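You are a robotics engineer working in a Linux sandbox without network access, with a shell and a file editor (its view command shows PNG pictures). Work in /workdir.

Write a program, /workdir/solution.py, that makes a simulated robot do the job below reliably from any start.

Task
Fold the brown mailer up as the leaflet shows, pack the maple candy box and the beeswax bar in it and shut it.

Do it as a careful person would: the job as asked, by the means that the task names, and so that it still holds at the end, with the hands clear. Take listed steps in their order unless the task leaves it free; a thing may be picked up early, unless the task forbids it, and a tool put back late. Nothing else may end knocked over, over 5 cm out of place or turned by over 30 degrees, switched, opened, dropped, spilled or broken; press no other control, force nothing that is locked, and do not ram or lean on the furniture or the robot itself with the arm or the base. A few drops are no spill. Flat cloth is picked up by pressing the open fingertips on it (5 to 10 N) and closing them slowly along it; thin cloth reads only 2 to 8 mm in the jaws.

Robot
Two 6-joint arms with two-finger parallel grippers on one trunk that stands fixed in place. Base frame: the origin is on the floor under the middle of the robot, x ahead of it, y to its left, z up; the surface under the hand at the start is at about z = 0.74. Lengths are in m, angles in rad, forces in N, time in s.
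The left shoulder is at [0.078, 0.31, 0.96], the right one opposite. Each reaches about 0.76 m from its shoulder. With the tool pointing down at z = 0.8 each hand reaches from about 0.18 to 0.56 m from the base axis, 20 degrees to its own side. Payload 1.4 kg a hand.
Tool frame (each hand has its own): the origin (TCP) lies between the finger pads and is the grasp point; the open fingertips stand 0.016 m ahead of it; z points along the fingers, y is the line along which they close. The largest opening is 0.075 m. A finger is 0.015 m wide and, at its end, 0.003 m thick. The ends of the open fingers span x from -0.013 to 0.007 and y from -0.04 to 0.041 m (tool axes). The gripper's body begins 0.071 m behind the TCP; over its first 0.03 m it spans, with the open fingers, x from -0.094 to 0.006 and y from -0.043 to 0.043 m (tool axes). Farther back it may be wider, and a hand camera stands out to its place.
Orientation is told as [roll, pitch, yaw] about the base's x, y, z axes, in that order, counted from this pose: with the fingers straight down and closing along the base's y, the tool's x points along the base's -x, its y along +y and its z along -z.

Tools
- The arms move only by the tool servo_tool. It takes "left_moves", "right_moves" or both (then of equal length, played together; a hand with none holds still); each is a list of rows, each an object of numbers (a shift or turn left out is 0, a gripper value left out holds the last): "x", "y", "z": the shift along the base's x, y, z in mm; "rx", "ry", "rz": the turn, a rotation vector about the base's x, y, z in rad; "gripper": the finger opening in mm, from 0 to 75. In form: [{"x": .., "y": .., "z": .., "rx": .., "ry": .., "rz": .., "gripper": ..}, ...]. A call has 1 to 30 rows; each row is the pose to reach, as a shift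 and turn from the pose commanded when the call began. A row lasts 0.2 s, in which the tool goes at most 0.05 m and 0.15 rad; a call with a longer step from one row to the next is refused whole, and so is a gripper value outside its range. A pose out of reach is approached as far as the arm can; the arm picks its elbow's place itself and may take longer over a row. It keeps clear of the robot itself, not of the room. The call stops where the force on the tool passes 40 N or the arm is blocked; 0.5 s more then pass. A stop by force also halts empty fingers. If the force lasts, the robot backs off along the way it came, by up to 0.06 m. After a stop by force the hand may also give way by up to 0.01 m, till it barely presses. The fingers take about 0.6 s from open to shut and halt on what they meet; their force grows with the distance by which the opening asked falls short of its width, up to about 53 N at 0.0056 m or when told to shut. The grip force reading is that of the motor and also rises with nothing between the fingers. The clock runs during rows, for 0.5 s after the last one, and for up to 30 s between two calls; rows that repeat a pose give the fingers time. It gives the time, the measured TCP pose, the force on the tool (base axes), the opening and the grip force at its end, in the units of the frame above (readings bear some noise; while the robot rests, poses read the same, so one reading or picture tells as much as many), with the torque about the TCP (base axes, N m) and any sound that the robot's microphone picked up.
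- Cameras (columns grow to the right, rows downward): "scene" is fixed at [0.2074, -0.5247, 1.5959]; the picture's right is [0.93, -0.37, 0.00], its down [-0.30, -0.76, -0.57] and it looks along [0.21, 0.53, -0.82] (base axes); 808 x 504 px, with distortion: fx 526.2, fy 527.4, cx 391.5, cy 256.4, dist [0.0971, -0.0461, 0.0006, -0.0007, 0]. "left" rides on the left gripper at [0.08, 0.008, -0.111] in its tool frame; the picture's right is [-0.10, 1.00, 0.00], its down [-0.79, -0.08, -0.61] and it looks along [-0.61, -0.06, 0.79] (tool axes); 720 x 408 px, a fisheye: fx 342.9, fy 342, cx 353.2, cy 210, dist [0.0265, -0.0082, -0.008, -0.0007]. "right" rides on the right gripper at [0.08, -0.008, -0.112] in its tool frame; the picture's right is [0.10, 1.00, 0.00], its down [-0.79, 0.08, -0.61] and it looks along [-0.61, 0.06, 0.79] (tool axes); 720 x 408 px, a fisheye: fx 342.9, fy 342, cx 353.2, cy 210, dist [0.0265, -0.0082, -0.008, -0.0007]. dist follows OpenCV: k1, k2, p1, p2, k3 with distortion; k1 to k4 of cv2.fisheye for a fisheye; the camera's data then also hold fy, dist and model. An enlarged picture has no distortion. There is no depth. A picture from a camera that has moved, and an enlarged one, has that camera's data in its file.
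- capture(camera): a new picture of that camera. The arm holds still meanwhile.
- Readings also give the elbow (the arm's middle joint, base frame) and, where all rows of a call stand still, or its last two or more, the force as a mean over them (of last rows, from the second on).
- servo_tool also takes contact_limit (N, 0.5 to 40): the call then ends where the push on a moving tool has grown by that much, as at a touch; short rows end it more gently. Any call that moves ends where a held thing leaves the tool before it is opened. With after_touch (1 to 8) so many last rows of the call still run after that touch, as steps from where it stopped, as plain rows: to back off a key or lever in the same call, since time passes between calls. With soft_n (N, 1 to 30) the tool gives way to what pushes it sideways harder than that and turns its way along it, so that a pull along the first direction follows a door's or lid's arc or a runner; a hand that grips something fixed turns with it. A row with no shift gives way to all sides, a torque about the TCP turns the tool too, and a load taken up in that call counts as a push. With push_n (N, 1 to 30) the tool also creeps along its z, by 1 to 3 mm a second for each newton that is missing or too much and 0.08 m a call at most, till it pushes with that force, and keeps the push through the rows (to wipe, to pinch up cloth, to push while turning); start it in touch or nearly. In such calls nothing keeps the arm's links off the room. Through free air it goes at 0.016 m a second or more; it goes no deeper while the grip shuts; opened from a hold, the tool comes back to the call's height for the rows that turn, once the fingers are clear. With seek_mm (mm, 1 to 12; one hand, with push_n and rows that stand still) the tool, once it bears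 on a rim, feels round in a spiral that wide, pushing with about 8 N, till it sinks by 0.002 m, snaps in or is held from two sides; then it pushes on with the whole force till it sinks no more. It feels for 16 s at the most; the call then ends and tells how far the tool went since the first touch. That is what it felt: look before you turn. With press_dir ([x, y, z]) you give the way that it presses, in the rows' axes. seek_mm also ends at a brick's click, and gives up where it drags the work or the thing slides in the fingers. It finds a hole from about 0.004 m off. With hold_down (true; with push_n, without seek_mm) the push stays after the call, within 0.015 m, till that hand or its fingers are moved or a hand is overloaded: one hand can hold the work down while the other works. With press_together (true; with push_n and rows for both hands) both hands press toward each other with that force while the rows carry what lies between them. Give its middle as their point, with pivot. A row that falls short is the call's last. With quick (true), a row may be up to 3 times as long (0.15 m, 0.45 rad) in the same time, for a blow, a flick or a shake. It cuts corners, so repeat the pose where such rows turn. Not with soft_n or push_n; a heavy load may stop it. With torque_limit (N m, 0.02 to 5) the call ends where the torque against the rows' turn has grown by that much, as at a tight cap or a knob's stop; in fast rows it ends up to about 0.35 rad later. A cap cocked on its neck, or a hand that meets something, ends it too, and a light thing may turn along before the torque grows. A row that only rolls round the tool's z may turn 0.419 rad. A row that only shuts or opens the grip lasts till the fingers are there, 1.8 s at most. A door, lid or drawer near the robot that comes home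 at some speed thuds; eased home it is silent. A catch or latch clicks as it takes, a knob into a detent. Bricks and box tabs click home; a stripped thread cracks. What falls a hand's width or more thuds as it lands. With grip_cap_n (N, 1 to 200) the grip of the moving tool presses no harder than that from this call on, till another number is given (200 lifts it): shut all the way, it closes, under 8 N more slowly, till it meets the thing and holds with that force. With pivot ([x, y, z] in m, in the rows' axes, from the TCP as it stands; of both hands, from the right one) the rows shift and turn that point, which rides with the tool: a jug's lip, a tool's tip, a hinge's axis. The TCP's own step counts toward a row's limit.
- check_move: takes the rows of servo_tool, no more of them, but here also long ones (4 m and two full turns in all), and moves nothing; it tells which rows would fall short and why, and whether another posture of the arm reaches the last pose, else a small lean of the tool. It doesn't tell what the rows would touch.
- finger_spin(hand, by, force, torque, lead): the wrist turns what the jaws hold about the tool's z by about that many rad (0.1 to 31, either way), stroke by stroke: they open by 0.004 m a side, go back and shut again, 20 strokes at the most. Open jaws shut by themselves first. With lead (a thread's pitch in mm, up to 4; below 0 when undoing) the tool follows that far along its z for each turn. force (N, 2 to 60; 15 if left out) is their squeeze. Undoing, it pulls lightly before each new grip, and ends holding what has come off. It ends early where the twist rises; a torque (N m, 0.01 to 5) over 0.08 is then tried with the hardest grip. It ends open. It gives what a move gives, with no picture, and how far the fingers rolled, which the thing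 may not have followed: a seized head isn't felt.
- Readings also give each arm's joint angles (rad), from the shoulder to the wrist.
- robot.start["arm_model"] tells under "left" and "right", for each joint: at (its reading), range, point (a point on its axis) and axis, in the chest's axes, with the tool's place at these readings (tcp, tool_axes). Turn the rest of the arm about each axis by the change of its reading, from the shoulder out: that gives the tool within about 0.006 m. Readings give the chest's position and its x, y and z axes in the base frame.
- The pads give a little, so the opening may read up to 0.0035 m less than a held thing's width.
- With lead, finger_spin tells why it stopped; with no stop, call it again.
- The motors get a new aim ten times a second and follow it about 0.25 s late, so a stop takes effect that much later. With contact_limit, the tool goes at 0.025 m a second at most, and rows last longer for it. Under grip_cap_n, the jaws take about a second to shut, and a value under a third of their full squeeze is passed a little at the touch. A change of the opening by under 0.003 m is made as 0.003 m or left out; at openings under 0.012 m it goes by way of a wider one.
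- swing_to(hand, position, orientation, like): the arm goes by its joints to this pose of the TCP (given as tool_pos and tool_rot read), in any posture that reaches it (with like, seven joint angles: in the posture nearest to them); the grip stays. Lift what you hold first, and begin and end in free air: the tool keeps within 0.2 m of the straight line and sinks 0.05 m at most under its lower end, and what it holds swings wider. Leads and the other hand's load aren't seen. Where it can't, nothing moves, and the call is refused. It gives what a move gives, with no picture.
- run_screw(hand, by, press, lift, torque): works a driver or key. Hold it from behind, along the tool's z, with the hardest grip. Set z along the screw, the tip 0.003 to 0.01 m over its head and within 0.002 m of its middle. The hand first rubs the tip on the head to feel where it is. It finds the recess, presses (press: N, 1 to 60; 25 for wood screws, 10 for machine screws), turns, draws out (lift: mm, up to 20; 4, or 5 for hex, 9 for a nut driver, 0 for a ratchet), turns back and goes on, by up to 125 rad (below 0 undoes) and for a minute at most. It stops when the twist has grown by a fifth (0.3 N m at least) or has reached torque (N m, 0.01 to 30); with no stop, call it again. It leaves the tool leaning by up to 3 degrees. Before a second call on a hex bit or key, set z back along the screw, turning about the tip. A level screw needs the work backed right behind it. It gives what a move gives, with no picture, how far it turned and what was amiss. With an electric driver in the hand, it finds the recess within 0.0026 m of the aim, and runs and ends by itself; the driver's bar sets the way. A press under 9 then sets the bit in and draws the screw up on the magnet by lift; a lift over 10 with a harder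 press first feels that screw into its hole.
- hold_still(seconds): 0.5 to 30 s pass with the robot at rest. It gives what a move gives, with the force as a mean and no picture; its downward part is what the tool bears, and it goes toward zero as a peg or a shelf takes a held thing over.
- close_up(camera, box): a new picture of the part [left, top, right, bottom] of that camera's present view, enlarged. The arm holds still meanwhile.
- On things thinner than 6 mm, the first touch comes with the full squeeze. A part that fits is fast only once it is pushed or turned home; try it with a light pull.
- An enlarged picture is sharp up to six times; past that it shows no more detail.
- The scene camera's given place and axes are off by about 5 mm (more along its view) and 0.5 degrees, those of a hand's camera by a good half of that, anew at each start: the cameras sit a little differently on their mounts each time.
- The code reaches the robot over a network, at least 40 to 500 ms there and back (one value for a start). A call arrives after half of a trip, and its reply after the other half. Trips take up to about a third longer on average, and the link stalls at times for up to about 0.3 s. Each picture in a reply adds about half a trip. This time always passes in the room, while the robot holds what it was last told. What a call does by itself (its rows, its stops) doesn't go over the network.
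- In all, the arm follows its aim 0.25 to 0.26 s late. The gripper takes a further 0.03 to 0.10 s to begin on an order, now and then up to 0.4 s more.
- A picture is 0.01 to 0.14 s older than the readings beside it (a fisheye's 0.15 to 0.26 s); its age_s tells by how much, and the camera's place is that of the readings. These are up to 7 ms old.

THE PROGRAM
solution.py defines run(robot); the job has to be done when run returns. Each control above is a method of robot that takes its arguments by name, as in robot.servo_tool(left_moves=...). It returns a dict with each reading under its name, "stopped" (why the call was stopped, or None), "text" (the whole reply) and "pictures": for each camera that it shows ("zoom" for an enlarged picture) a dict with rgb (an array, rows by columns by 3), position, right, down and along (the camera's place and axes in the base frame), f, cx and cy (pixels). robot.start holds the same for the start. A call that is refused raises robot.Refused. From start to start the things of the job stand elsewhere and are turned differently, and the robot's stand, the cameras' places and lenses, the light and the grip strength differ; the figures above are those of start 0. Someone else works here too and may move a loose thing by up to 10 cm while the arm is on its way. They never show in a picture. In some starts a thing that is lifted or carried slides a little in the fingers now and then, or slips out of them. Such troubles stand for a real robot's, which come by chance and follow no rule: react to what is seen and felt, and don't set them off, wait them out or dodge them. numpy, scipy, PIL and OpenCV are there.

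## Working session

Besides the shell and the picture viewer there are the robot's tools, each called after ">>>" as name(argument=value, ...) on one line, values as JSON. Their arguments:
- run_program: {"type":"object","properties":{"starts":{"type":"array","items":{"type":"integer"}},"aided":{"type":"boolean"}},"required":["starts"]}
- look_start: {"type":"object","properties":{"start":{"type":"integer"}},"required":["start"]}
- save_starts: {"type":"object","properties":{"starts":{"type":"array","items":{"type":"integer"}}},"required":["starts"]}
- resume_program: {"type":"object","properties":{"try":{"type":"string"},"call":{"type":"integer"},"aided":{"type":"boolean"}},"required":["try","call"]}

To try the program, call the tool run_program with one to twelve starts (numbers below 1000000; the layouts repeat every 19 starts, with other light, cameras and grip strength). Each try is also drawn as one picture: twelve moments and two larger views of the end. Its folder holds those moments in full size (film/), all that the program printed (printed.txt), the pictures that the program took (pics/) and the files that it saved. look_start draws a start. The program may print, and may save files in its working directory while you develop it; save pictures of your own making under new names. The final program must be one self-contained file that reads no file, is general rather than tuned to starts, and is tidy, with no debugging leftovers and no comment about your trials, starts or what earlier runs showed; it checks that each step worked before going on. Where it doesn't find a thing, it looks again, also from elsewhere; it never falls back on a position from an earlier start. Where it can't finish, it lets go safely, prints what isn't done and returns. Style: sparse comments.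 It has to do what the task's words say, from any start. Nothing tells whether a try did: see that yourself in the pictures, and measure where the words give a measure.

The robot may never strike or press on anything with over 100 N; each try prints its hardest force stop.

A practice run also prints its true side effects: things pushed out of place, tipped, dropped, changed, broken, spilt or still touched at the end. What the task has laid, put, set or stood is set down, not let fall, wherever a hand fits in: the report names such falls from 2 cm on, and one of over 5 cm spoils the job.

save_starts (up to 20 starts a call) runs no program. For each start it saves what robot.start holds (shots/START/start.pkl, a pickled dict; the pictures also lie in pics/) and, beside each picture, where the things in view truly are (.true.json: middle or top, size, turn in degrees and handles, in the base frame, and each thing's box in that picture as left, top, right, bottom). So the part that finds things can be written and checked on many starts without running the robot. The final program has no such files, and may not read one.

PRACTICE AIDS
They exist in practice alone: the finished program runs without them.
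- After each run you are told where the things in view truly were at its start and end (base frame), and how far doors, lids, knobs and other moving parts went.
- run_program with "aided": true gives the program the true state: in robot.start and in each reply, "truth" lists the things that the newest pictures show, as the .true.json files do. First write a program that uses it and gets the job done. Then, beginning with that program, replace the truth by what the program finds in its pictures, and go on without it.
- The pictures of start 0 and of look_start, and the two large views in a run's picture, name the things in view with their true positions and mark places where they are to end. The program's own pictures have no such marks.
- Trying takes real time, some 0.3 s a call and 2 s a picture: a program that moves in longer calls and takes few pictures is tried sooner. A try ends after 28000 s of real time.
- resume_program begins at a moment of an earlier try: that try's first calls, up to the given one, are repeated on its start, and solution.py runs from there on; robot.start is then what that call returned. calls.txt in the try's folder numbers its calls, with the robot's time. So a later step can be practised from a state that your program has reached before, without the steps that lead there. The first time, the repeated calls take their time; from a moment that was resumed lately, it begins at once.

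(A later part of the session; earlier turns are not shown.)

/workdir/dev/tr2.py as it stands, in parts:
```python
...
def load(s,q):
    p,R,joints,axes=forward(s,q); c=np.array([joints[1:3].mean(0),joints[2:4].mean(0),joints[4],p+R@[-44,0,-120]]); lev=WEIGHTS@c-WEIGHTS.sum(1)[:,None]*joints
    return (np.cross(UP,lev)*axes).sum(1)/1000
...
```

```bash
cd /workdir && cat dev/x1.py dev/y2.py dev/y3.py dev/y5.py
```

```text
def drag(j,x,y,yaw,spots=((0,140),(35,140),(80,115),(180,112))):
  for _ in range(4):
    m=j.m.changed(dict(x=x,y=y,yaw=yaw)); N=10
    if norm(m.origin-j.m.origin)<14 and abs(yaw-j.m['yaw'])<5: break
    paths={}
    for a in j.arms:
        ms=[j.m.changed({k:j.m[k]+(m[k]-j.m[k])*t for k in ('x','y','yaw')}) for t in np.linspace(0,1,5)]
        opts=[[j.at(a,u,v,3,m=mm,out=out,spin=spin,yaw=-mm['yaw']*a.side) for mm in ms] for u,v in spots for out,spin in ((30,0),(30,45),(35,90))]
        P=max(opts,key=lambda P:min(45,a.room(P[0]),a.room(P[-1].shifted((P[-1].p-P[0].p)*.25))))
        d=P[-1].p-P[0].p; e=d/norm(d); slip=d*.25+e*4
        P=[p.shifted(slip*(t-.5),force=N*(.5*e-UP),pace=10) for p,t in zip(P,np.linspace(0,1,5))]
        paths[a]=[P[0].shifted(UP*60),P[0].shifted(UP*13,pace=25),P[0].shifted(pace=4),P[0].shifted(force=-N*UP)]+P[1:]+[P[-1].shifted(force=-N*UP),P[-1].shifted(),P[-1].shifted(UP*60)]
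    j.move(paths); say(j,'dragged'); j.look(dict(x=x,y=y,yaw=yaw))
def place(j):
    drag(j,315,10,-17)
def edge_lift(j,arm,u,v,length,angle,N=7,t=10):
    kw=dict(out=t,gap=60,finger=1)
    j.go(arm,j.at(arm,u,v+14,25,**kw))
    j.go(arm,j.at(arm,u,v+10,0,force=(0,0,-1),**kw),j.at(arm,u,v-5,0,force=(0,0,-1),**kw),j.at(arm,u,v,0,force=(0,-N,-1),**kw),step=4); say(j,'touch',arm,1)
    E=lambda a,N,T=.5: j.at(arm,u,v-length*(1-cos(a)),length*sin(a),force=(0,-N*cos(a*.75)-T*sin(a),T*cos(a)-N*sin(a*.75)),**kw)
    j.go(arm,*[E(angle*k/8,N) for k in range(1,9)],step=8,rest=5); say(j,'lift',arm,1)
    j.go(arm,E(angle*.5,N,0),E(angle*.5,0,0),j.at(arm,u,v+15,45,**kw)); say(j,'rel',arm,1)
def wing(j):
    R=j.right
    j.go(R,j.at(R,180,150,50,out=10,gap=60,finger=1))
    j.press(j.left,178,30,22,yaw=20); say(j,'hold',j.left)
    edge_lift(j,R,181,131,54,65)
    j.lift(j.left); j.look()
    j.press(j.left,-10,65,22,yaw=10); say(j,'hold',j.left); j.look()
def lid_up(j):
    R=j.right
    j.lift(j.left,15); j.press(j.left,-25,25,25,yaw=25,high=15,gap=56); say(j,'hold',j.left); j.look()
    kw=dict(gap=50,finger=1,near=-20)
    j.go(R,j.at(R,178,145,25,out=30,**kw),j.at(R,178,140,7,out=35,pace=10,**kw),j.at(R,178,110,12,out=38,pace=10,**kw)); say(j,'in',R,1)
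    def W(w,gap=0,l=None,d=30,F=0,a=None,k=1,rest=0):
        l=np.interp(w,[0,70,100,165],[0,70,90,90]) if l is None else l; a=np.interp(w,[0,30,70,100,130],[52,45,15,-8,-15]) if a is None else a
        m=j.m.changed({'back':w,'lid':l-w,('wing',-1):a}); Rm,t=m.frames()['wing',-1]; p=j.m.local(Rm@[178,-77-d,1.4]+t)
        T=k*np.radians(290*min(w/2,w-rest)+260*max(0,min(w-l-rest*.4,max(17,(w-l)/2))))/63
        f=(-T*sin(w),0,T*cos(w)) if w<90 else (-(T+F*cos(w))/sin(w),0,-F) if T+F*cos(w)>0 else (0,0,T/cos(w))
        return j.at(R,p[0],-p[1],p[2],out=90-a,near=-20,roll=l,gap=gap,force=f)
    j.go(R,W(0,14),W(0),rest=3); say(j,'pinch',R); j.robot.capture(camera='right')
    w0=0
    for w in (40,70,100,120):
        j.go(R,*[W(x) for x in range(w0+10,w+1,10)],step=12); say(j,f'w {w}',R); w0=w
    j.go(R,W(120,F=10)); say(j,'down',R)
    j.go(j.left,j.left.aim.shifted(),j.at(j.left,-30,200,60,out=40,spin=90,yaw=10)); say(j,'free',R)
    j.go(R,W(130,F=12),W(140,F=14),W(148,F=14),step=8,rest=2); say(j,'w 148',R)
    real=lambda:180-np.degrees(np.arcsin((j.where(R)[2]-62)/63))
    for F in (17,20,23,26,26):
        if real()>147: break
        j.go(R,W(152,F=F,k=F/14),rest=2); say(j,f'F {F} {real():.0f}',R)
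    j.go(R,W(150,F=14)); j.wait(8); say(j,f'held {real():.0f}',R)
    j.go(R,*[W(x,F=6,rest=85) for x in (140,130,120)],W(110,l=80,k=0),W(95,l=65,k=0),step=12); say(j,'up',R)
    j.go(R,W(95,40,l=65,k=0),W(95,40,l=65,d=90,k=0)); say(j,'rel',R); zoom(j)
def place2(j):
    j.go(j.right,j.at(j.right,60,200,150,out=30)); j.lift(j.left); j.look()
    drag(j,385,0,0,((0,140),))

def front(j):
    R,L=j.right,j.left; j.look(); w0,l0=j.m['back'],j.m['lid']
    def W(b,gap=0,d=30,**kw):
        m=j.m.changed({'back':w0+5+min(b*.5,10),'lid':l0-b*.4,('wing',-1):35})
        return j.at(R,178,77+d,1.4,out=90,near=-20,gap=gap,m=m,panel=('wing',-1),**kw).turned(j.m.world([-54,0,1.4]),turn(-j.m.R[:,1]*np.radians(b)))
    O=lambda d: j.at(R,178,77+d,1.4,out=55,near=-20,gap=60,panel=('wing',-1))
    j.go(R,O(90))
    j.press(L,-78,30,15,out=48,gap=20,yaw=22); say(j,'hold',L); j.look()
    j.go(R,O(30),W(0),rest=3); say(j,'pinch',R)
    j.go(R,*[W(b,pace=15) for b in range(10,56,5)],rest=15); say(j,'up',R)
    j.go(R,*[W(b,pace=15) for b in (45,35,25)]); say(j,'half',R)
    j.go(L,L.aim.shifted(),L.aim.shifted(j.m.R@[0,50,60])); say(j,'off',L)
    j.go(R,*[W(b,pace=15) for b in (15,5,0)],O(30),O(90)); say(j,'down',R)
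def front2(j):
    R,L=j.right,j.left; j.look({'front':33}); w0=j.m['front']; assert w0>10
    kw=dict(near=0,out=35,spin=90,gap=0); v=45
    def E(a,r=50,F=0,k=1,rest=w0,**o):
        T=F or k*np.radians(290*min(a/2,max(0,a-rest)))/r; N=.15*T
        return j.at(R,-54-r*cos(a)-4*sin(a),v,1.4+r*sin(a)-2*cos(a),force=(N*cos(a)+T*sin(a),0,T*cos(a)-N*sin(a)),pace=8,m=j.m.changed({'front':a}),roll=np.interp(a,[30,90,140],[3,15,0]),**kw|o)
    j.go(R,j.at(R,-125,v+40,110,**kw))
    j.press(L,20,60,26,out=35,gap=10,yaw=10,high=80); say(j,'hold',L); j.look()
    j.go(R,j.at(R,-125,v,50,**kw),j.at(R,-117,v,14,roll=0,**kw)); say(j,'low',R)
    for a0,a1 in ((20,60),(70,100),(110,130)):
        j.go(R,*[E(a) for a in range(a0,a1+1,10)]); say(j,f'w {a1}',R)
    for F,a in ((9,140),(12,144),(15,147),(18,150),(21,150),(24,150)):
        j.go(R,E(a,F=F),rest=2); say(j,f'F {F}',R); j.look()
        if j.m['front']>147: break
    j.wait(8); say(j,'held',R)
    j.go(R,*[E(a,rest=88) for a in range(140,60,-10)],E(70,100,k=0)); say(j,'rel',R)
    j.go(R,j.at(R,-20,170,120,out=30,spin=70)); j.robot.capture(camera='right')

def ears(j,A):
    H=j.other(A); s=A.side
    j.go(A,A.aim.shifted(),A.aim.shifted(UP*max(0,100-j.where(A)[2])),j.at(A,0,170,110,out=30,spin=90)); j.look()
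    j.press(H,0,150,24,out=35,gap=70,high=90); say(j,'hold',H); j.look()
    for wall,d in (('back',1),('front',-1)):
        ear=wall+' ear',s; e0=j.m[ear]
        def E(e,r=38,rest=e0,k=1,pace=9):
            T=k*np.radians(50*max(0,min(max(13,e/2),e-rest)))/r; m=j.m.changed({ear:e}); Rm,t=m.frames()[ear]
            kw=dict(out=56,yaw=np.interp(e,[0,40,145],[-10,5,36])) if d>0 else dict(out=45,spin=np.interp(e,[50,120],[108,65]))
            off=np.interp(e,[0,90,145],[8,5,7]) if d>0 else 5
            return j.at(A,*j.m.local(Rm@[d*(54+(27 if d>0 else 16)),s*(85+r),1.4-off]+t)*[1,s,1],force=(-d*T*cos(e),-T*sin(e),0),pace=pace,m=j.m.changed({ear:max(e,e0)}),**kw)
        a=E(e0-18,k=0,pace=20); out=E(e0-12,65,k=0,pace=20)
        j.go(A,out.shifted(UP*70),out,a); say(j,'by '+wall,A)
        for a0,a1 in ((5,45),(55,95),(105,145)):
            j.go(A,*[E(e) for e in range(a0,a1+1,10)]); say(j,f'e {a1}',A)
        j.wait(6); say(j,'held',A); j.robot.capture(camera=A.name)
        b=E(70,k=0)
        j.go(A,*[E(e,rest=88) for e in range(135,60,-10)],b.shifted(j.m.R@[0,40*s,30])); say(j,'rel',A); j.look({ear:88})
def place3(j):
    j.lift(j.left,110); j.move({a:[j.at(a,0,170,110,out=20,spin=45)] for a in j.arms}); j.look(); drag(j,380,0,0,((0,150),))
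def earsR(j): ears(j,j.right)
def earsL(j): ears(j,j.left)
STEPS=[cal,place,wing,lid_up,place2,front,front2,place3,earsR,earsL]
def right_back(j,A):
    H=j.other(A); j.lift(H,20); j.look(); j.press(H,-8,147,24,out=45,gap=60,high=20)
    j.look(); w0,l0=j.m['back'],j.m['lid']; wing='wing',A.side
    def W(w,l,gap=0,d=25,a=None,out=90,pace=15):
        a=np.interp(w+l,[45,95],[30,-5]) if a is None else a
        return j.at(A,178,77+d,1.4,out=out,near=-22,gap=gap,m=j.m.changed({'back':w,'lid':l,wing:a}),panel=wing,pace=pace)
    a0=j.m[wing]; o=90-np.interp(w0+l0,[45,95],[30,-5])+a0
    j.go(A,W(w0,l0,60,72,a0,o,35),W(w0,l0,60,25,a0,o),W(w0,l0),rest=3); say(j,'pinch',A)
    for l in (15,25,35,45):
        j.go(A,*[W(w0+(91-w0)*t,l0+(l-l0)*t) for t in np.linspace(.2,1,5)]); j.wait(3); say(j,f'lid {l}',A)
        j.go(A,W(91,l/2),W(90,2),W(90,2,70),rest=10); say(j,'rel',A); j.look({'back':88,'lid':5})
        w0,l0=j.m['back'],j.m['lid']
        if w0>84.5 or l0>3: break
        j.go(A,W(w0,l0,30),W(w0,l0),rest=3)
    j.go(A,W(w0,l0,70),W(w0,l0,70,72)); say(j,'off',A)
def backL(j): right_back(j,j.left)
def roll(j,A):
    H=j.other(A); s=A.side; u=-8
    j.move({a:[a.aim.shifted(),a.aim.shifted(UP*max(0,110-j.where(a)[2]))] for a in j.arms})
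    j.move({A:[j.at(A,u,240,70,out=52,yaw=20)],H:[j.at(H,-60,160,110,out=35,spin=90,gap=50)]}); j.look(); w0=j.m['front']
    for a in j.arms: j.settle(a)
    def G(w,gap=0,h=33,F=0,pace=12):
        return j.at(H,-54-h*cos(w),45,1.4+h*sin(w),out=35,spin=90,roll=90-w,gap=gap,force=(0,0,-F),pace=pace)
    j.go(H,G(w0,50,85,pace=25),G(w0,50),G(w0),rest=3); say(j,'pinch',H)
    j.go(H,G(88),G(88,F=1.5).turned(j.m.world([0,88*H.side,0]),turn(j.m.R[:,0]*np.radians(7)*s)),rest=2); say(j,'lifted',H)
    j.go(A,j.at(A,u,240,25,out=52,yaw=20,pace=15),j.at(A,u,235,11,out=52,yaw=20,pace=6),j.at(A,u,198,11,out=52,yaw=15,pace=12)); say(j,'under',A)
    def S(o,f,gap=None,out=None,zo=None,r=38,near=44,pace=10,N=0,force=(0,0,0),mu=0):
        t=np.interp(f,[0,24,102,155,180],[0,12,80,80,72]); m=j.m.changed({('outer',s):o,('top',s):t,('inner',s):f-t}); F=m.frames()
        P=lambda name,v:j.m.local(F[name,s][0]@[np.interp(near,[10,44],[-8,30]),s*v,0]+F[name,s][1])*[1,s,1]
        p=P('inner',158.2+r)
        if zo is not None:
            d=P('outer',88.3+zo)-p; gap,out=norm(d),np.degrees(np.arctan2(-d[2],d[1]))
        return j.at(A,*p,out=out,near=near,gap=gap,finger=-1,m=m,pace=pace,force=np.array(force)+Rx(o+f)@[0,mu*N,N])
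    j.move({A:[S(15,10,0,55,near=10)],H:[G(86)]}); j.go(H,G(86,F=18),rest=2); say(j,'set',H); j.look({'front':88})
    j.go(A,*[S(o,11,g,50,N=1.2,near=n,force=(.6,0,0)) for o,g,n in ((30,10,18),(45,40,26),(60,72,34),(75,72,42),(90,72,44))]); say(j,'up',A,-1)
    j.go(A,*[S(90,f,72,45,N=2.8) for f in (25,40,55,70)]); say(j,'70',A,-1)
    j.go(A,S(90,85,72,40,N=2.8,force=(0,-.5,0)),S(90,102,68,35,r=42,N=2.8,force=(0,-1,0))); say(j,'102',A,-1)
    Z=lambda z,gap,out,**kw: j.at(A,30,90,z,near=44,out=out,gap=gap,finger=1,force=(0,-1,-1.5 if gap>25 else 0),**kw)
    j.go(A,S(90,118,zo=24,r=46,force=(0,-1,-2.5),pace=6),S(90,135,zo=20,r=50,force=(0,-1,-2),pace=6),Z(14,40,4,pace=5),Z(14,34,0),Z(14,28,0),Z(15,22,0),Z(16,16,3),Z(16,10,6),
         Z(16,10,6).shifted(gap=0),rest=4); say(j,'squeezed',A,-1)
    assert A.gap<13
    P=lambda z,F=0,gap=0,pace=5,near=44: j.at(A,30,85,z,near=near,gap=gap,force=(0,0,-F),pace=pace,back=85)
    j.go(A,P(14),grip_cap_n=6,rest=1); say(j,'capped',A)
    for F in (10,16,21,26,30):
        j.go(A,P(12,F),rest=1); say(j,f'F {F}',A)
        if 'click' in j.reply['text']: break
    j.go(A,P(14),P(14,gap=26),P(85,gap=26,pace=20),grip_cap_n=200); say(j,'free',A)
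    j.go(H,G(88),G(88,40),G(88,40,90,pace=25))
    j.move({a:[j.at(a,-60,170,120,out=35,spin=70,gap=50)] for a in j.arms}); say(j,'off',A)
def rollL(j): roll(j,j.left)
def rollR(j): roll(j,j.right)
STEPS+=[backL,rollL,rollR]
def wings(j):
    j.look(); l0=j.m['lid']
    def W(A,a=None,gap=0,d=0,pace=20):
        wing='wing',A.side
        return j.at(A,180+d*sin(50),110+d*cos(50),1.4,out=90,near=-50,gap=gap,m=j.m.changed({wing:j.m[wing] if a is None else a}),panel=wing,pace=pace)
    both=lambda f,**kw: j.move({A:f(A) for A in j.arms},**kw)
    both(lambda A:[W(A,gap=50,d=60,pace=35)]); say(j,'by')
    both(lambda A:[W(A,gap=50),W(A)],rest=3); say(j,'pinch',j.left)
    both(lambda A:[W(A,a) for a in range(15,86,10)]); say(j,'85',j.left); j.wait(7)
    both(lambda A:[W(A,a) for a in range(75,54,-10)]+[W(A,52,30),W(A,52,30,65)]); say(j,'rel',j.left); j.look({('wing',1):50,('wing',-1):50})
    def Q(A,v,gap,behind,F=0,pace=10,a=50):
        return j.at(A,178,v,-behind,out=90,near=-22,gap=gap,finger=1,force=(0,-F,0),panel='lid',pace=pace,m=j.m.changed({('wing',1):a,('wing',-1):a}))
    both(lambda A:[Q(A,140,34,7,pace=30).shifted(UP*50),Q(A,130,34,7,pace=25),Q(A,102,34,7)]); say(j,'ready',j.left)
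    both(lambda A:[Q(A,78,42,5,2,a=90),Q(A,55,42,2,3,a=120)]); say(j,'120',j.left)
    both(lambda A:[Q(A,40,36,0,2,a=140),Q(A,34,32,0,1.5,a=145),Q(A,34,26,0,1,a=153)],rest=3); say(j,'153',j.left); j.wait(7); say(j,'held',j.right); zoom(j)
    both(lambda A:[Q(A,36,44,4,a=130),Q(A,70,68,4,a=90,pace=20),Q(A,130,68,4,pace=25,a=90)]); say(j,'off',j.left); j.look({('wing',1):90,('wing',-1):90})
def tuck(j):
    A,H=j.right,j.left; j.look(); l0=j.m['lid']
    P=lambda z,F=0,pace=30,v=82: j.at(H,-28,v,z,out=55,spin=90,gap=20,force=(0,0,-F),pace=pace)
    def T(t,l=l0,gap=0,d=0,F=0,pace=20):
        return j.at(A,252+d*sin(50),15+d*cos(50),1.4,out=90,near=-50,gap=gap,m=j.m.changed({'lid':l,'tuck':t}),panel='tuck',pace=pace).shifted(force=j.m.R[:,0]*F,pace=pace)
    j.move({H:[P(130,v=140),P(90)],A:[A.aim.shifted(UP*100),T(0,gap=50,d=60,pace=35)]}); say(j,'by',A)
    j.move({H:[P(78),P(70,pace=5),P(70,15)],A:[T(0,gap=50),T(0)]},rest=3); say(j,'pinch',A)
    L=lambda t: min(l0,72-t)
    for t0,t1 in ((10,60),(65,105)):
        j.go(A,*[T(t,L(t),F=2) for t in range(t0,t1+1,10)]); say(j,f't {t1}',A)
    j.wait(7); say(j,'held',A); zoom(j)
    j.go(A,*[T(t,72-t) for t in range(100,49,-10)]); j.wait(2); say(j,'fwd',A)
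    j.go(A,T(60,10),T(60,10,30),T(60,10,30,60)); say(j,'rel',A); j.look({'lid':10,'tuck':62})
    j.go(H,P(70),P(90),j.at(H,-20,190,80,out=40,spin=90,gap=70))
STEPS+=[wings,tuck]
```

```bash
cd /workdir && cat dev/m.sh dev/mk.py dev/p.sh dev/mont.py dev/dry.py dev/plan.py dev/k1.py dev/k3.py
```

```text
python3 dev/mk.py dev/base.py,dev/x1.py,dev/y2.py,dev/y3.py,dev/y5.py "$@"
# usage: mk.py expfile [last-step|-] [run mark]
import sys,glob,pickle,base64,os
a=sys.argv[1:]; src=''.join(open(f).read() for f in sorted(glob.glob('src/*.py')))
res=None
if len(a)>2:
    d=glob.glob(f'runs/{a[2]}*')[0]; M,_=pickle.load(open(glob.glob(d+'/**/log.pkl',recursive=True)[0],'rb')); n,s=M[a[3]]; res=(a[3],n,base64.b64encode(s).decode()); print('resume',os.path.basename(d),n)
src+=open('dev/harness.py').read()+''.join(open(f).read() for f in a[0].split(','))+f"\nRESUME={res!r}\nLAST={(a[1] if len(a)>1 and a[1]!='-' else None)!r}\n"
compile(src,'solution.py','exec'); open('solution.py','w').write(src)
#!/bin/bash
d=runs/$(ls runs | tail -${1:-1} | head -1); echo $d; date +%T; grep -v '^ *$' $d/printed.txt
import sys,glob,os
from PIL import Image, ImageDraw
# usage: mont.py ncols width run pattern...
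nc=int(sys.argv[1]); w=int(sys.argv[2]); runs=sorted(glob.glob('runs/*'))
a=sys.argv[3]; d=runs[int(a)] if a.startswith('-') else [r for r in runs if os.path.basename(r).startswith(a)][0] if a!='.' else '.'
fs=[]
n0=int(os.environ.get('N',0))
for p in sys.argv[4:]: fs+=sorted(f for f in glob.glob(f'{d}/pics/{p}.png')+(glob.glob(f'{d}/{p}.png')+glob.glob(f'{d}/{p}.jpg') if p!='*' else []) if '/000_' not in f or p.startswith('000'))
fs=fs[-n0:]
ims=[Image.open(f).convert('RGB') for f in fs]
ims=[i.resize((w,i.height*w//i.width),Image.LANCZOS) for i in ims]
h=max(i.height for i in ims)
W=Image.new('RGB',(w*min(nc,len(ims)),h*((len(ims)+nc-1)//nc)))
for k,i in enumerate(ims):
    ImageDraw.Draw(i).text((2,2),os.path.basename(fs[k])[:-4],fill=(255,255,0),stroke_width=1,stroke_fill=(0,0,0)); W.paste(i,((k%nc)*w,(k//nc)*h))
W.save('dev/a.png'); print(d,W.size)
# dry run of solution.py (dev build): kinematic room, arm-arm room and card room
import sys
exec(open('/workdir/solution.py').read())
_p=open('/workdir/dev/plan.py').read().replace("exec(open('/workdir/src/a_core.py').read())",''); _g=dict(globals()); exec(_p,_g)
ACC={}; IMS=[]; DRAW=sys.argv[1:]
_at=Workplace.at
def at(self,*a,**k):
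    x=_at(self,*a,**k); x.m=k.get('m'); return x
Workplace.at=at
def move(self,paths,**kw):
    for i in range(max(map(len,paths.values()))):
        goals={a:p[min(i,len(p)-1)] for a,p in paths.items()}
        n=int(max(a.aim.steps_to(g,25,.2) for a,g in goals.items()))+1
        for t in np.arange(1,n+1)/n:
            cur={a:a.aim.toward(goals[a],t) if a in goals else a.aim for a in self.arms}
            for a,g in goals.items():
                c=cur[a]; q,mg=inverse(a.side,c.p,c.R); B=_g['dense'](a.side,q,c.gap,0,20); m=getattr(g,'m',None) or self.m; self.shown=m
                d={'room':a.room(c)-30,'sing':(min(q[4],np.pi-q[4])-.35)*100,'arms':room_between(a.balls(c),self.other(a).balls(cur[self.other(a)]))-25,'table':(B[:,2]-B[:,3]).min()-740}
                d|={short(k):v for k,v in _g['card_clear'](m,B[:-34]).items()}|{'body/'+short(k):v-5 for k,v in _g['card_clear'](m,a.balls(c)[40:]).items()}
                for k,v in d.items():
                    k=a.name[0]+':'+k
                    if v<ACC.get(k,(1e9,))[0]: ACC[k]=(v,i)
        for a,g in goals.items(): a.aim=g; a.p,a.R,a.gap=g.p,g.R,g.gap
Job.move=move; Job.settle=lambda s,a:None; Job.wait=lambda s,t:None
def look(self,expect={}): self.m=self.m.changed(expect)
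Job.look=look
def say(j,tag,arm=None,finger=0):
    bad=[f'{k} {v:.0f}@{i}' for k,(v,i) in sorted(ACC.items(),key=lambda kv:kv[1]) if v<1]
    if bad: print(f'{tag:10s}',', '.join(bad[:6]),inverse(arm.side,arm.aim.p,arm.aim.R)[0].round(2).tolist() if arm and any('room' in b or 'sing' in b for b in bad) else '')
    ACC.clear()
    if tag in DRAW: IMS.extend(_g['view'](getattr(j,'shown',j.m),[a.balls(a.aim) for a in j.arms],az,el,(400,330),.7) for az,el in ((180,10),(270,5),(180,89)))
zoom=lambda *a,**k:None
class Stub:
    n=0; time=0; T={}
    def __getattr__(s,k): return lambda **kw:{}
d,T=pickle.loads(base64.b64decode(RESUME[2])); job=object.__new__(Job); job.__dict__.update(unplain(d)); job.robot=Stub(); job.robot.T=job.robot.seen=T; job.left,job.right=job.arms
job.true_look(); DRY=True; job.reply={"text":""}
names=[f.__name__ for f in STEPS]
for f in STEPS[names.index(RESUME[0])+1:names.index(LAST)+1 if LAST else None]:
    print('--',f.__name__); f(job); say(job,'end')
if IMS: _g['sheet'](IMS)
import sys,pickle,glob
exec(open('/workdir/src/a_core.py').read())
np.set_printoptions(precision=1, suppress=True, linewidth=200)
DT={}
for n,(_,_,_,o) in PANELS.items():
    im=np.ones((1000,1000),np.uint8); cv2.fillPoly(im,[np.round(o[:,::-1]+500).astype(np.int32)],0); DT[n]=cv2.distanceTransform(im,cv2.DIST_L2,5)
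def card_clear(m,B,skip=()):
    out={}
    for n,(R,t) in m.frames().items():
        if n in skip: continue
        L=(B[:,:3]-t)@R; d=map_coordinates(DT[n],[L[:,0]+500,L[:,1]+500],order=1,mode='nearest')
        out[n]=(np.hypot(d,L[:,2]-1.4)-B[:,3]).min()-1.4
    return out
def plate_clear(B):
    B=B[:-12]; return (np.hypot(np.maximum(B[:,0]-180,0),np.maximum(np.abs(B[:,2]-868)-25,0))-B[:,3]).min()
def arm_clear(A,B): return (norm(A[:,None,:3]-B[None,:,:3])-A[:,None,3]-B[None,:,3]).min()
def balls(side,m,p,R,gap=0,finger=0):
    R=m.R@R@DOWN; q,mg=inverse(side,m.world(p)-R[:,1]*finger*gap/2,R); return arm_balls(side,q,gap),mg,q
def rep(tag,side,m,p,R,gap=0,finger=0,other=None,skip=()):
    B,mg,q=balls(side,m,p,R,gap,finger); c=card_clear(m,B[B[:,3]>2.5],skip); c=sorted(c.items(),key=lambda kv:kv[1])[:3]
    print(f'{tag:12s} margin {mg:.2f} q',np.round(q,2).tolist(),f'plate {plate_clear(B):.0f} table {(B[B[:,3]>2.5,2]-B[B[:,3]>2.5,3]).min()-740:.0f} maxx {(B[:,0]+B[:,3]).max():.0f}',f'arm {arm_clear(B,other):.0f}' if other is not None else '',[(k,round(v)) for k,v in c])
    return B
def view(m,Bs,az=200,el=35,size=(520,420),scale=.8):
    d=np.array([cos(el)*cos(az),cos(el)*sin(az),sin(el)]); r=np.cross(UP,d); r/=norm(r); u=np.cross(d,r); c=m.origin+[0,0,80]
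    pr=lambda P:np.c_[(P-c)@r*scale+size[0]/2,-(P-c)@u*scale+size[1]/2]
    im=np.full((size[1],size[0],3),(200,170,140),np.uint8); items=[]
    P=np.array([[180,-420,893],[180,420,893],[180,420,843],[180,-420,843.]]); cv2.polylines(im,[pr(P).astype(np.int32)],True,(0,0,0),1)
    for n,(R,t) in m.frames().items():
        P=np.c_[PANELS[n][3],np.full(len(PANELS[n][3]),1.4)]@R.T+t; items.append((P.mean(0)@d-(1000 if P[:,2].max()<745 else 0),'p',P,.6+.4*abs(R[:,2]@[.3,.4,.86])))
    for k,B in enumerate(Bs):
        for b in B: items.append((b[:3]@d,'b',b,k))
    for _,kind,P,s in sorted(items,key=lambda i:i[0]):
        if kind=='p': cv2.fillPoly(im,[pr(P).astype(np.int32)],np.array([110,170,220])*s); cv2.polylines(im,[pr(P).astype(np.int32)],True,(0,40,80),1,cv2.LINE_AA)
        else:
            x=tuple(pr(P[None,:3])[0].astype(int).tolist()); cv2.circle(im,x,int(P[3]*scale+.5),[(90,90,90),(90,130,90)][s%2],-1); cv2.circle(im,x,int(P[3]*scale+.5),(0,0,0),1,cv2.LINE_AA)
    return im
def sheet(ims,n=3):
    ims=ims+[ims[0]*0]*(-len(ims)%n); cv2.imwrite('/workdir/dev/a.png',np.vstack([np.hstack(ims[i:i+n]) for i in range(0,len(ims),n)]))
def pose(s,m,u,v,z,out=0,near=0,spin=0,yaw=0,gap=0,finger=0,roll=0):
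    R=m.R@Ry(-roll)@Rz(yaw*s)@Rx(-out*s)@Ry(-near)@Rz(-spin*s)@DOWN
    q,mg=inverse(s,m.world([u,v*s,z])-R[:,1]*s*finger*gap/2,R); return arm_balls(s,q,gap),mg,q
def show(tag,s,m,*a,other=None,skip=(),**kw):
    B,mg,q=pose(s,m,*a,**kw); c=card_clear(m,B[B[:,3]>2.5],skip); c=sorted(c.items(),key=lambda kv:kv[1])[:3]
    print(f'{tag:10s} mg {mg:.2f} q4-6',np.round(q[3:],2).tolist(),f'plate {plate_clear(B):.0f} table {(B[B[:,3]>3.5,2]-B[B[:,3]>3.5,3]).min()-740:.0f} maxx {(B[:,0]+B[:,3]).max():.0f}',f'arm {arm_clear(B,other):.0f}' if other is not None else '',' '.join(f'{k if isinstance(k,str) else k[0]+"RL"[k[1]>0]}:{v:.0f}' for k,v in c))
    return B

from scipy.optimize import minimize
def parts(s,m,u,v,z,other=None,skip=(),small=3.5,**kw):
    B,mg,q=pose(s,m,u,v,z,**kw); big=B[B[:,3]>small]
    c=card_clear(m,big,skip); k=min(c,key=c.get)
    d={'mg':mg*100-10,'plate':(plate_clear(B)-20)/2,'table':(big[:,2]-big[:,3]).min()-740,(k if isinstance(k,str) else k[0]+'RL'[k[1]>0]):c[k]}
    hb=B[B[:,3]>10.5]; d['body']=min(min(card_clear(m,hb,skip).values()),(hb[:,2]-hb[:,3]).min()-740)-8
    if other is not None: d['arm']=(arm_clear(B,other)-20)/2
    return d
def best(tag,s,m,u,v,z,x0=None,n=150,cap=15,box=((0,90),(-90,40),(-80,130)),**kw):
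    rng=np.random.default_rng(0)
    def f(x):
        d=np.minimum(np.array(list(parts(s,m,u,v,z,out=x[0],yaw=x[1],spin=x[2],**kw).values())),cap+10)
        return 3*np.log(np.exp(-d/3).sum())+(0 if x0 is None else .001*((x-x0)**2).sum())
    X=[np.array(x0,float)] if x0 is not None else []
    X+=[np.array([rng.uniform(*b) for b in box]) for _ in range(n)]
    x=min(X,key=f); x=minimize(f,x,method='Nelder-Mead',options=dict(initial_simplex=x+np.r_[np.zeros((1,3)),np.eye(3)*10],maxfev=120)).x
    d=parts(s,m,u,v,z,out=x[0],yaw=x[1],spin=x[2],**kw)
    print(f'{tag:8s} ({u:.0f},{v:.0f},{z:.0f}) out {x[0]:.0f} yaw {x[1]:.0f} spin {x[2]:.0f} |',' '.join(f'{k}:{v:.0f}' for k,v in sorted(d.items(),key=lambda kv:kv[1])[:4]))
    return x
def chk(tag,s,m,u,v,z,**kw):
    d=parts(s,m,u,v,z,**kw); print(f'{tag:8s} ({u:.0f},{v:.0f},{z:.0f})',' '.join(f'{k}:{v:.0f}' for k,v in sorted(d.items(),key=lambda kv:kv[1])[:4]))
    return pose(s,m,u,v,z,**{k:v for k,v in kw.items() if k not in('other','skip','small')})[0]

_Z=np.arange(-2,-66,-3.5); _bk=np.interp(-_Z,[3,12,24,38,54,66],[-5,-13,-24,-36,-56,-70]); _r=np.interp(-_Z,[3,12,24,38,54,66],[2,3,4,7,10,13])
FING=np.array([(x,r,z,r) for z,b,r in zip(_Z,_bk,_r) for x in np.linspace(b+r,6.5-r,int((6.5-b)/r/1.3)+2)])
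def dense(s,q,gap,finger,free=14):
    p,R=forward(s,q)[:2]; out=[]
    for f in (-1,1):
        F=FING[FING[:,2]<-free] if finger in (0,f*s) else FING
        out.append(np.c_[p+np.c_[F[:,0],f*(F[:,1]+gap/2),F[:,2]]@R.T,F[:,3]])
    return np.r_[out[0],out[1],arm_balls(s,q,gap)[40:]]
def parts(s,m,u,v,z,other=None,skip=(),free=14,**kw):
    B,mg,q=pose(s,m,u,v,z,**kw); big=dense(s,q,kw.get('gap',0),kw.get('finger',0),free); hb=B[40:]
    c=card_clear(m,big,skip); k=min(c,key=c.get)
    d={'mg':mg*100-10,'plate':(plate_clear(B)-20)/2,'table':(big[:,2]-big[:,3]).min()-740,(k if isinstance(k,str) else k[0]+'RL'[k[1]>0]):c[k]}
    c=card_clear(m,hb); k=min(c,key=c.get); d['body/'+(k if isinstance(k,str) else k[0]+'RL'[k[1]>0])]=c[k]-8; d['body/table']=(hb[:,2]-hb[:,3]).min()-748
    if other is not None: d['arm']=(arm_clear(B,other)-20)/2
    return d
def chk(tag,s,m,u,v,z,**kw):
    d=parts(s,m,u,v,z,**kw); print(f'{tag:8s} ({u:.0f},{v:.0f},{z:.0f})',' '.join(f'{k}:{v:.0f}' for k,v in sorted(d.items(),key=lambda kv:kv[1])[:4]))
    return pose(s,m,u,v,z,**{k:v for k,v in kw.items() if k not in('other','skip','free')})[0]
def comp(s,m,*a,**kw):
    B,mg,q=pose(s,m,*a,**kw); p,R,P,A=forward(s,q); J=(m.R.T@np.cross(A,p-P).T)*np.array([[1],[s],[1]]); return J@np.diag(1/np.array([80,80,80,10,10,10.]))@J.T/1000
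exec(open('/workdir/dev/plan.py').read())
def ppose(s,m,panel,u,v,near,spin,gap=0):
    ax,o=m.frames()[panel]; R=ax@Rx(-90*s)@Ry(-near)@Rz(-spin*s)@DOWN
    q,mg=inverse(s,o+ax@[u,v*s,1.4],R); B=arm_balls(s,q,gap); D=dense(s,q,gap,0,20)
    c=card_clear(m,D,(panel,)); k=min(c,key=c.get)
    return {'mg':mg*200-25,'sing':(min(q[4],np.pi-q[4])-.3)*200,'plate':plate_clear(B)-30,'table':(B[:,2]-B[:,3]).min()-755,str(k):c[k]*3+10},q,(B[:,0]+B[:,3]).max()
def path(poses):
    r=[ppose(*p) for p in poses]; w=min((v,k,i) for i,(d,q,x) in enumerate(r) for k,v in d.items())
    jump=max(np.abs(a[1]-b[1]).max() for a,b in zip(r,r[1:]))
    return round(w[0]),w[1],w[2],round(jump,2),round(max(x for _,_,x in r))
BOX={'front':87,'back':87}|{(k,s):90 for s in(1,-1) for k in('front ear','back ear','outer','top','inner')}
if __name__=='__main__':
  for x,y in ((380,0),(330,0),(430,0)):
    M=Mailer(dict(x=x,y=y,yaw=0)|BOX); print('mailer',x,y)
    res=[]
    for near in range(-90,1,15):
      for spin in (0,180):
        for l0,l1 in ((-35,30),):
            res.append((path([(1,M.changed({'lid':l}),'tuck',255,45,near,spin) for l in np.linspace(l0,l1,6)]),near,spin))
    print(' lid',sorted(res)[::-1][:4])
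    res=[]
    for near in range(-90,1,15):
      for spin in (0,180):
        for l0,l1 in ((5,5),(5,-20),(5,30)):
            res.append((path([(1,M.changed({'lid':l0+(l1-l0)*t,'tuck':115*t}),'tuck',255,45,near,spin) for t in np.linspace(0,1,9)]),near,spin,l1))
    print(' tuck',sorted(res)[::-1][:5])
    res=[]
    for w in (1,-1):
     for psi in (20,30,40,50,60,75):
      for spin in (0,180):
        for l in (5,-20):
            res.append((path([(1,M.changed({'lid':l,('wing',w):a}),('wing',w),180,w*112,-90+w*psi,spin) for a in np.linspace(0,150,11)]),w,psi,spin,l))
    print(' wing',sorted(res)[::-1][:7])
exec(open('/workdir/dev/k1.py').read().split("if __name__")[0])
for x,yaw in ((380,0),(400,0),(400,15)):
  M=Mailer(dict(x=x,y=0,yaw=yaw)|BOX|{'back':88,('wing',1):90,('wing',-1):90}); print(x,yaw)
  for t1,l1 in ((90,-20),(100,-20),(100,-30),(110,-35)):
    res=[]
    for near in range(-90,1,10):
      for v in (10,35,55):
        res.append((path([(1,M.changed({'lid':l1*t,'tuck':t1*t}),'tuck',255,v,near,0) for t in np.linspace(0,1,7)]),near,v))
    print(' tuck',t1,l1,sorted(res)[::-1][:3])
  print(' squeeze',[(near,path([(1,M.changed({('wing',1):0}),('wing',1),178,28,near,0,28)])[:2],round(min(ppose(1,M,'lid',178,28,near,0)[0][k] for k in('mg','sing','table')))) for near in (0,-10,-20)])
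```

View /workdir/start0/pics/000_scene.png

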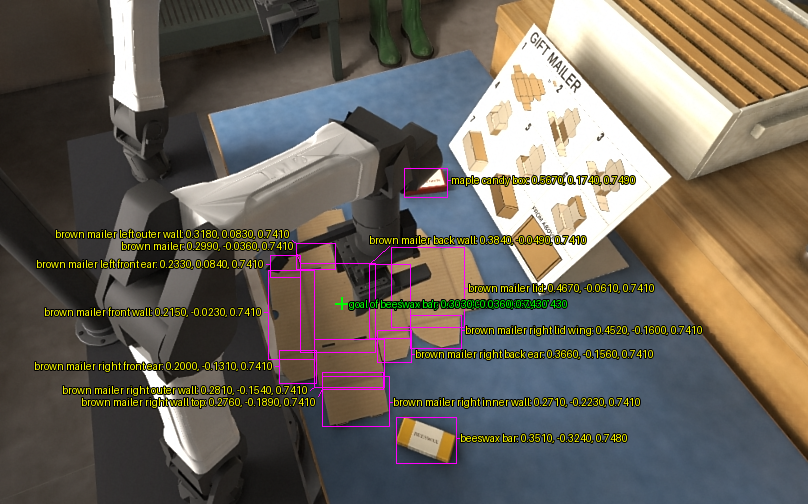

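```bash
cd /workdir && ls runs/075_start4 runs/075_start4/* | head -60; cat runs/074_start4/printed.txt | grep -v tight | cut -c1-220 | head -40; cat runs/075_start4/printed.txt | grep -v tight | cut -c1-220| head -40
```

```text
runs/075_start4/calls.txt
runs/075_start4/film.png
runs/075_start4/log.pkl
runs/075_start4/printed.txt
runs/075_start4/solution.py

runs/075_start4:
calls.txt
film
film.png
log.pkl
pics
printed.txt
solution.py

runs/075_start4/film:
00_378s.png
01_378s.png
02_400s.png
03_400s.png
04_422s.png
05_422s.png
06_445s.png
07_445s.png
08_470s.png
09_470s.png
10_487s.png
11_487s.png

runs/075_start4/pics:
241_zoom.json
241_zoom.png
249_zoom.json
249_zoom.png
165   392s pinch      l [-55.7  43.8  32.2] e[-0.8 -1.2 -2.2] F[0.7 0.8 1.5] g2 | 381,-1,1,-4d,t0 front=88 back=88 Lfe=90 Lbe=90 Lo=90 Lt=89 Li=90 Rfe=85 Rbe=79? Rw=9?
166   393s lifted     l [-56.8  52.6  36.2] e[-1.6  3.1 -3.2] F[ 2.1 -1.1 -0.1] g2 | 380,4,9,-3d,t6 Ro=20?
167   396s under      r [ -7.7 198.5  11.5] e[0.3 0.5 0.5] F[-1.2  0.7  0.6] g0 | 379,4,9,-3d,t6 Ro=0
169   400s set        l [-58.   46.5  32.2] e[-1.7  1.5 -2.1] F[ 0.4 -0.3 16.2] g2 | 379,1,2,-3d,t2 Ro=15 Rt=8 Ri=7
170   403s up         r [ 29.4  79.9 109.8] e[-0.4 -1.8  0.8] F[-0.6  1.8  2.3] g72 | 386,9,1,0d,t0 lid=-4? Rfe=89 Rbe=89 Ro=90 Rt=4 Ri=3
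171   405s 70         r [28.  46.6 79.4] e[-2.4 -0.9 -3.7] F[-0.1  1.2  3.2] g72 | 386,9,1,0d,t0 Rt=60 Ri=13
172   407s 102        r [28.9 40.  54.8] e[-1.2 -0.  -3.6] F[-0.   1.1  2.9] g68 | 386,9,1,0d,t0 Rt=99 Ri=11
173   411s squeezed   r [29.4 74.5 21.1] e[-0.3 -5.8  4.4] F[-0.  -7.1  0.8] g9 | 386,6,2,-2d,t2 Rt=70 Ri=110
174   412s capped     r [31.6 79.6 16.8] e[ 1.6 -5.4  2.8] F[-0.7  1.   2. ] g10 | 386,5,1,-2d,t0 front=86 Rt=79 Ri=102
   !! 175 ['heard: click, click']
175   414s F 10       r [32.2 78.4 13.6] e[ 2.2 -6.6  1.6] F[-0.5 -0.3 11. ] g9 | 386,5,1,-2d,t0 Rt=80 Ri=100
176   417s free       r [31.7 81.5 88.7] e[ 1.7 -3.5  3.7] F[-0.3 -0.4 -2.2] g26 | 386,5,3,-2d,t3 front=89 back=92?
178   422s off        r [-54.1 168.4 119. ] e[ 5.9 -1.6 -1. ] F[-0.6 -0.4  0. ] g50 | 380,6,0,-3d,t0 back=89?
178   422s MARK rollR | 380,6,0,-3d,t0 front=89? back=89? lid=-3? Lfe=90 Lbe=90 Lo=90 Lt=89 Li=90 Rfe=90 Rbe=90 Ro=90 Rt=80 Ri=99 Rw=11
real 92
                                                                                                                                                                                                                            
179   424s by         | 380,6,0,-3d,t0 front=89? back=89? lid=-3 Lfe=90? Lbe=90 Lo=90 Lt=89 Li=90 Rfe=90? Rbe=90 Ro=90 Rt=80 Ri=99 Rw=11
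180   427s pinch      l [ 58.  110.1 125.3] e[-0.8  0.1 -2. ] F[-0.9  0.3  0. ] g2 | 378,6,1,-3d,t1 
181   431s 85         l [ 27.3  81.2 128.1] e[ 0.7  1.3 -1.4] F[-1.7  2.2 -1. ] g2 | 379,7,2,-3d,t2 back=87? Lw=83 Rw=84
183   442s rel        l [  6.1 122.1 182.9] e[ 2.  -0.9  1.8] F[ 0.7 -1.6 -0.7] g30 | 382,7,0,-3d,t0 back=90? Lw=48 Rw=48
184   446s ready      l [ 48.5 103.5 126.1] e[-0.1  1.5  0.3] F[ 1.2 -0.5 -0.1] g33 | 379,7,0,-4d,t0 lid=-1
185   447s 120        l [ 36.6  47.5 130.7] e[-3.  -7.5  4.6] F[ 2.2  0.4 -1. ] g42 | 335,32,0,3d,t0 lid=2
186   449s 153        l [ 43.5  30.3 128.3] e[-2.  -3.7  2.5] F[-2.   0.1  0.4] g26 | 335,32,0,3d,t0 
187   457s held       r [ 44.   30.  128.9] e[-1.6 -4.   3.1] F[-1.2 -0.3  0.2] g26 | 335,32,0,3d,t0 
189   459s off        l [ 29.  132.8 125.6] e[ 0.4  2.8 -1. ] F[-1.7 -1.6  0.9] g68 | 324,32,0,3d,t0 
189   459s MARK wings | 324,32,0,3d,t0 front=90? back=90? lid=3 Lfe=90? Lbe=90 Lo=90 Lt=89 Li=90 Lw=48 Rfe=90? Rbe=90 Ro=90 Rt=80 Ri=99 Rw=48
190   462s by         r [ 39.2  45.5 247.1] e[-2.8 -8.1  2.1] F[-2.5  0.2 -0.9] g50 | 324,32,0,3d,t0 
191   465s pinch      r [ 46.4  16.4 195.4] e[ 1.5  1.4 -3.7] F[1.  2.4 4.4] g2 | 325,33,0,3d,t0 
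192   468s t 60       r [ 21.9  17.3 179.8] e[ 2.2  2.3 -2.5] F[-0.9  0.7  1.3] g2 | 325,33,0,3d,t0 lid=6 tuck=57
193   470s t 105      r [ 81.   17.6 163.3] e[0.3 2.6 1.5] F[-3.6  2.1  3.1] g2 | 325,33,0,3d,t0 back=87 lid=-25 tuck=101
194   478s held       r [ 80.9  17.1 163.4] e[0.1 2.1 1.6] F[-3.6  2.7  2.1] g2 | 325,33,1,3d,t0 
197   482s fwd        r [-11.9  18.  169.7] e[ 3.5  3.  -0.6] F[ 1.3 -1.9  0.7] g2 | 323,31,1,1d,t0 back=91 lid=19 tuck=53 Lw=44
198   485s rel        r [-36.9  50.7 197.3] e[ 0.5 -2.8  4.5] F[ 1.3 -1.  -1.5] g30 | 323,31,1,1d,t0 lid=4 tuck=57
199   487s MARK tuck  | 328,34,0,-3d,t0 front=90? back=91? lid=2 tuck=57 Lfe=90 Lbe=90 Lo=90 Lt=89 Li=90 Lw=42 Rfe=90 Rbe=90? Ro=90? Rt=80 Ri=99 Rw=48
real 118
                                                                                                                                                                                                                            
```

```bash
cd /workdir && ls shots/4 shots/4/pics && python3 -c "
import json,glob
d=json.load(open(glob.glob('shots/4/pics/*scene*.true.json')[0]))
d=d if isinstance(d,list) else d
for t in (d if isinstance(d,list) else d.get('things',d)):
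    if not t['name'].startswith('brown mailer '): print(t)
    elif 'tuck' in t['name']: print(t)
for s in range(19):
    T={}
    for f in glob.glob(f'shots/{s}/pics/*.true.json'):
        d=json.load(open(f))
        for t in (d if isinstance(d,list) else d.get('things',d)): T[t['name']]=t
    print(s,*[(n[:5],[round(x*1000) for x in T[n]['centre'][:2]],T[n].get('yaw')) for n in T if not n.startswith('brown mailer ') and 'goal' not in n and 'centre' in T[n]])
"
```

```text
shots/4:
pics
start.pkl

shots/4/pics:
000_left.json
000_left.png
000_left.true.json
000_right.json
000_right.png
000_right.true.json
000_scene.json
000_scene.png
000_scene.true.json
{'name': 'brown mailer', 'centre': [0.419, 0.02, 0.741], 'size': [0.176, 0.108, 0.003], 'yaw': -72.0, 'tilt': 0, 'foot_top_z': [0.74, 0.743], 'box': [373, 281, 437, 365]}
{'name': 'maple candy box', 'centre': [0.542, 0.26, 0.749], 'size': [0.092, 0.054, 0.018], 'yaw': -105.0, 'tilt': 0, 'foot_top_z': [0.74, 0.758], 'box': [254, 384, 318, 451]}
{'name': 'beeswax bar', 'centre': [0.485, -0.336, 0.748], 'size': [0.086, 0.04, 0.017], 'yaw': 107.0, 'tilt': 0, 'foot_top_z': [0.74, 0.757], 'box': [421, 166, 440, 198]}
0 ('brown', [299, -36], -99.0) ('maple', [567, 174], 167.0) ('beesw', [351, -324], -42.0)
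1 ('brown', [337, -4], -107.0) ('maple', [325, 377], -147.0) ('beesw', [572, -384], -78.0)
2 ('brown', [301, -56], -66.0) ('maple', [441, 218], 11.0) ('beesw', [406, -349], 169.0)
3 ('brown', [364, 88], -66.0) ('maple', [574, 357], -54.0) ('beesw', [463, -200], -125.0) ('end w', [415, -730], -90.0) ('comb ', [415, -770], -90.0) ('entra', [415, -810], -90.0)
4 ('brown', [419, 20], -72.0) ('maple', [542, 260], -105.0) ('beesw', [485, -336], 107.0)
5 ('brown', [343, 100], -97.0) ('maple', [530, 317], 69.0) ('beesw', [499, -140], 108.0) ('end w', [365, -730], -90.0) ('comb ', [365, -850], -90.0) ('entra', [365, -810], -90.0) ('notch', [520, -830], -90.0) ('hive ', [415, -830], -90.0)
6 ('brown', [441, 99], -94.0) ('maple', [404, 360], -173.0) ('beesw', [523, -285], -178.0)
7 ('brown', [423, 83], -106.0) ('maple', [553, 333], -62.0) ('beesw', [546, -216], 145.0) ('end w', [465, -730], -90.0) ('comb ', [465, -770], -90.0)
8 ('brown', [282, -75], -76.0) ('maple', [562, 224], 131.0) ('beesw', [490, -401], -177.0) ('leafl', [687, -101], -93.0)
9 ('brown', [265, 17], -89.0) ('maple', [424, 327], 166.0) ('beesw', [322, -367], -105.0)
10 ('brown', [346, 96], -62.0) ('maple', [588, 351], -8.0) ('beesw', [533, -132], -61.0) ('end w', [415, -680], -90.0) ('comb ', [415, -720], -90.0)
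11 ('brown', [279, 23], -101.0) ('maple', [473, 249], -58.0) ('beesw', [470, -228], 70.0) ('end w', [315, -780], -90.0) ('comb ', [315, -820], -90.0)
12 ('brown', [307, -23], -106.0) ('maple', [472, 144], 35.0) ('beesw', [451, -308], 50.0)
13 ('brown', [307, 1], -107.0) ('maple', [470, 418], -167.0) ('beesw', [315, -326], 56.0)
14 ('brown', [370, -143], -102.0) ('maple', [425, 321], 12.0) ('beesw', [567, -353], -33.0) ('end w', [415, -880], -90.0)
15 ('brown', [373, 7], -64.0) ('maple', [398, 278], -48.0) ('beesw', [582, -221], -141.0) ('end w', [415, -830], -90.0)
16 ('brown', [371, 26], -89.0) ('maple', [602, 358], 35.0) ('beesw', [559, -158], 157.0) ('end w', [415, -780], -90.0) ('comb ', [415, -820], -90.0)
17 ('brown', [255, 2], -113.0) ('maple', [313, 281], 131.0) ('beesw', [410, -349], -18.0)
18 ('brown', [243, -47], -120.0) ('maple', [542, 247], -99.0) ('beesw', [473, -316], -106.0) ('end w', [315, -830], -90.0)
```

```bash
cd /workdir && python3 -c "
import pickle
M,log=pickle.load(open('runs/075_start4/log.pkl','rb'))
for n,name,r in log[:3]:
    if 'truth' in r:
        for t in r['truth']:
            if not t['name'].startswith('brown mailer ') or 'tuck' in t['name'] or 'inner' in t['name']: print(t)
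        break
"; grep -rl inside runs/*/printed.txt | head -3; grep -rho '"inside[^}]*}' shots | head -3
```

```text
{'name': 'brown mailer', 'centre': [0.38, 0.006, 0.741], 'size': [0.176, 0.108, 0.003], 'yaw': -93.0, 'tilt': 0, 'foot_top_z': [0.74, 0.743]}
{'name': 'maple candy box', 'centre': [0.542, 0.26, 0.749], 'size': [0.092, 0.054, 0.018], 'yaw': -105.0, 'tilt': 0, 'foot_top_z': [0.74, 0.758]}
{'name': 'beeswax bar', 'centre': [0.485, -0.336, 0.748], 'size': [0.086, 0.04, 0.017], 'yaw': 107.0, 'tilt': 0, 'foot_top_z': [0.74, 0.757]}
{'name': 'brown mailer tuck flap', 'centre': [0.444, 0.003, 0.937], 'handles': [[0.446, 0.003, 0.957]], 'moves': 'turns', 'axis': [-0.05, -1.0, 0.0], 'pivot': [0.442, 0.003, 0.909], 'now': 0.0, 'shut_open': [90.0, 0.0]}
{'name': 'brown mailer right inner wall', 'centre': [0.376, -0.076, 0.775], 'handles': [[0.376, -0.075, 0.751]], 'moves': 'turns', 'axis': [-1.0, 0.05, 0.0], 'pivot': [0.376, -0.076, 0.806], 'now': 98.8, 'shut_open': [90.0, 0.0]}
{'name': 'brown mailer left inner wall', 'centre': [0.384, 0.087, 0.774], 'handles': [[0.384, 0.087, 0.75]], 'moves': 'turns', 'axis': [1.0, -0.05, 0.0], 'pivot': [0.384, 0.088, 0.805], 'now': 90.1, 'shut_open': [90.0, 0.0]}
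```

```bash
cd /workdir && grep -rl inside shots start0 pics 2>/dev/null | head; python3 -c "
import pickle,glob
for f in sorted(glob.glob('runs/*/log.pkl'))[::-1]:
    try: M,log=pickle.load(open(f,'rb'))
    except Exception: continue
    hit=[t for n,name,r in log if 'truth' in r for t in r['truth'] if 'inside' in str(t)]
    if hit: print(f,hit[-1]); break
"; N=1 python3 dev/mont.py 1 1100 074 'film'
```

```text
shots/3/pics/000_scene.true.json
shots/3/pics/000_right.true.json
shots/3/pics/000_left.true.json
shots/8/pics/000_scene.true.json
shots/8/pics/000_right.true.json
shots/8/pics/000_left.true.json
shots/5/pics/000_scene.true.json
shots/5/pics/000_right.true.json
shots/5/pics/000_left.true.json
shots/17/pics/000_scene.true.json
runs/075_start4/log.pkl {'name': 'brown mailer inside', 'top': [0.332, 0.034, 0.743], 'size': [0.132, 0.081], 'yaw': -93.0}
runs/074_start4 (1100, 859)
```

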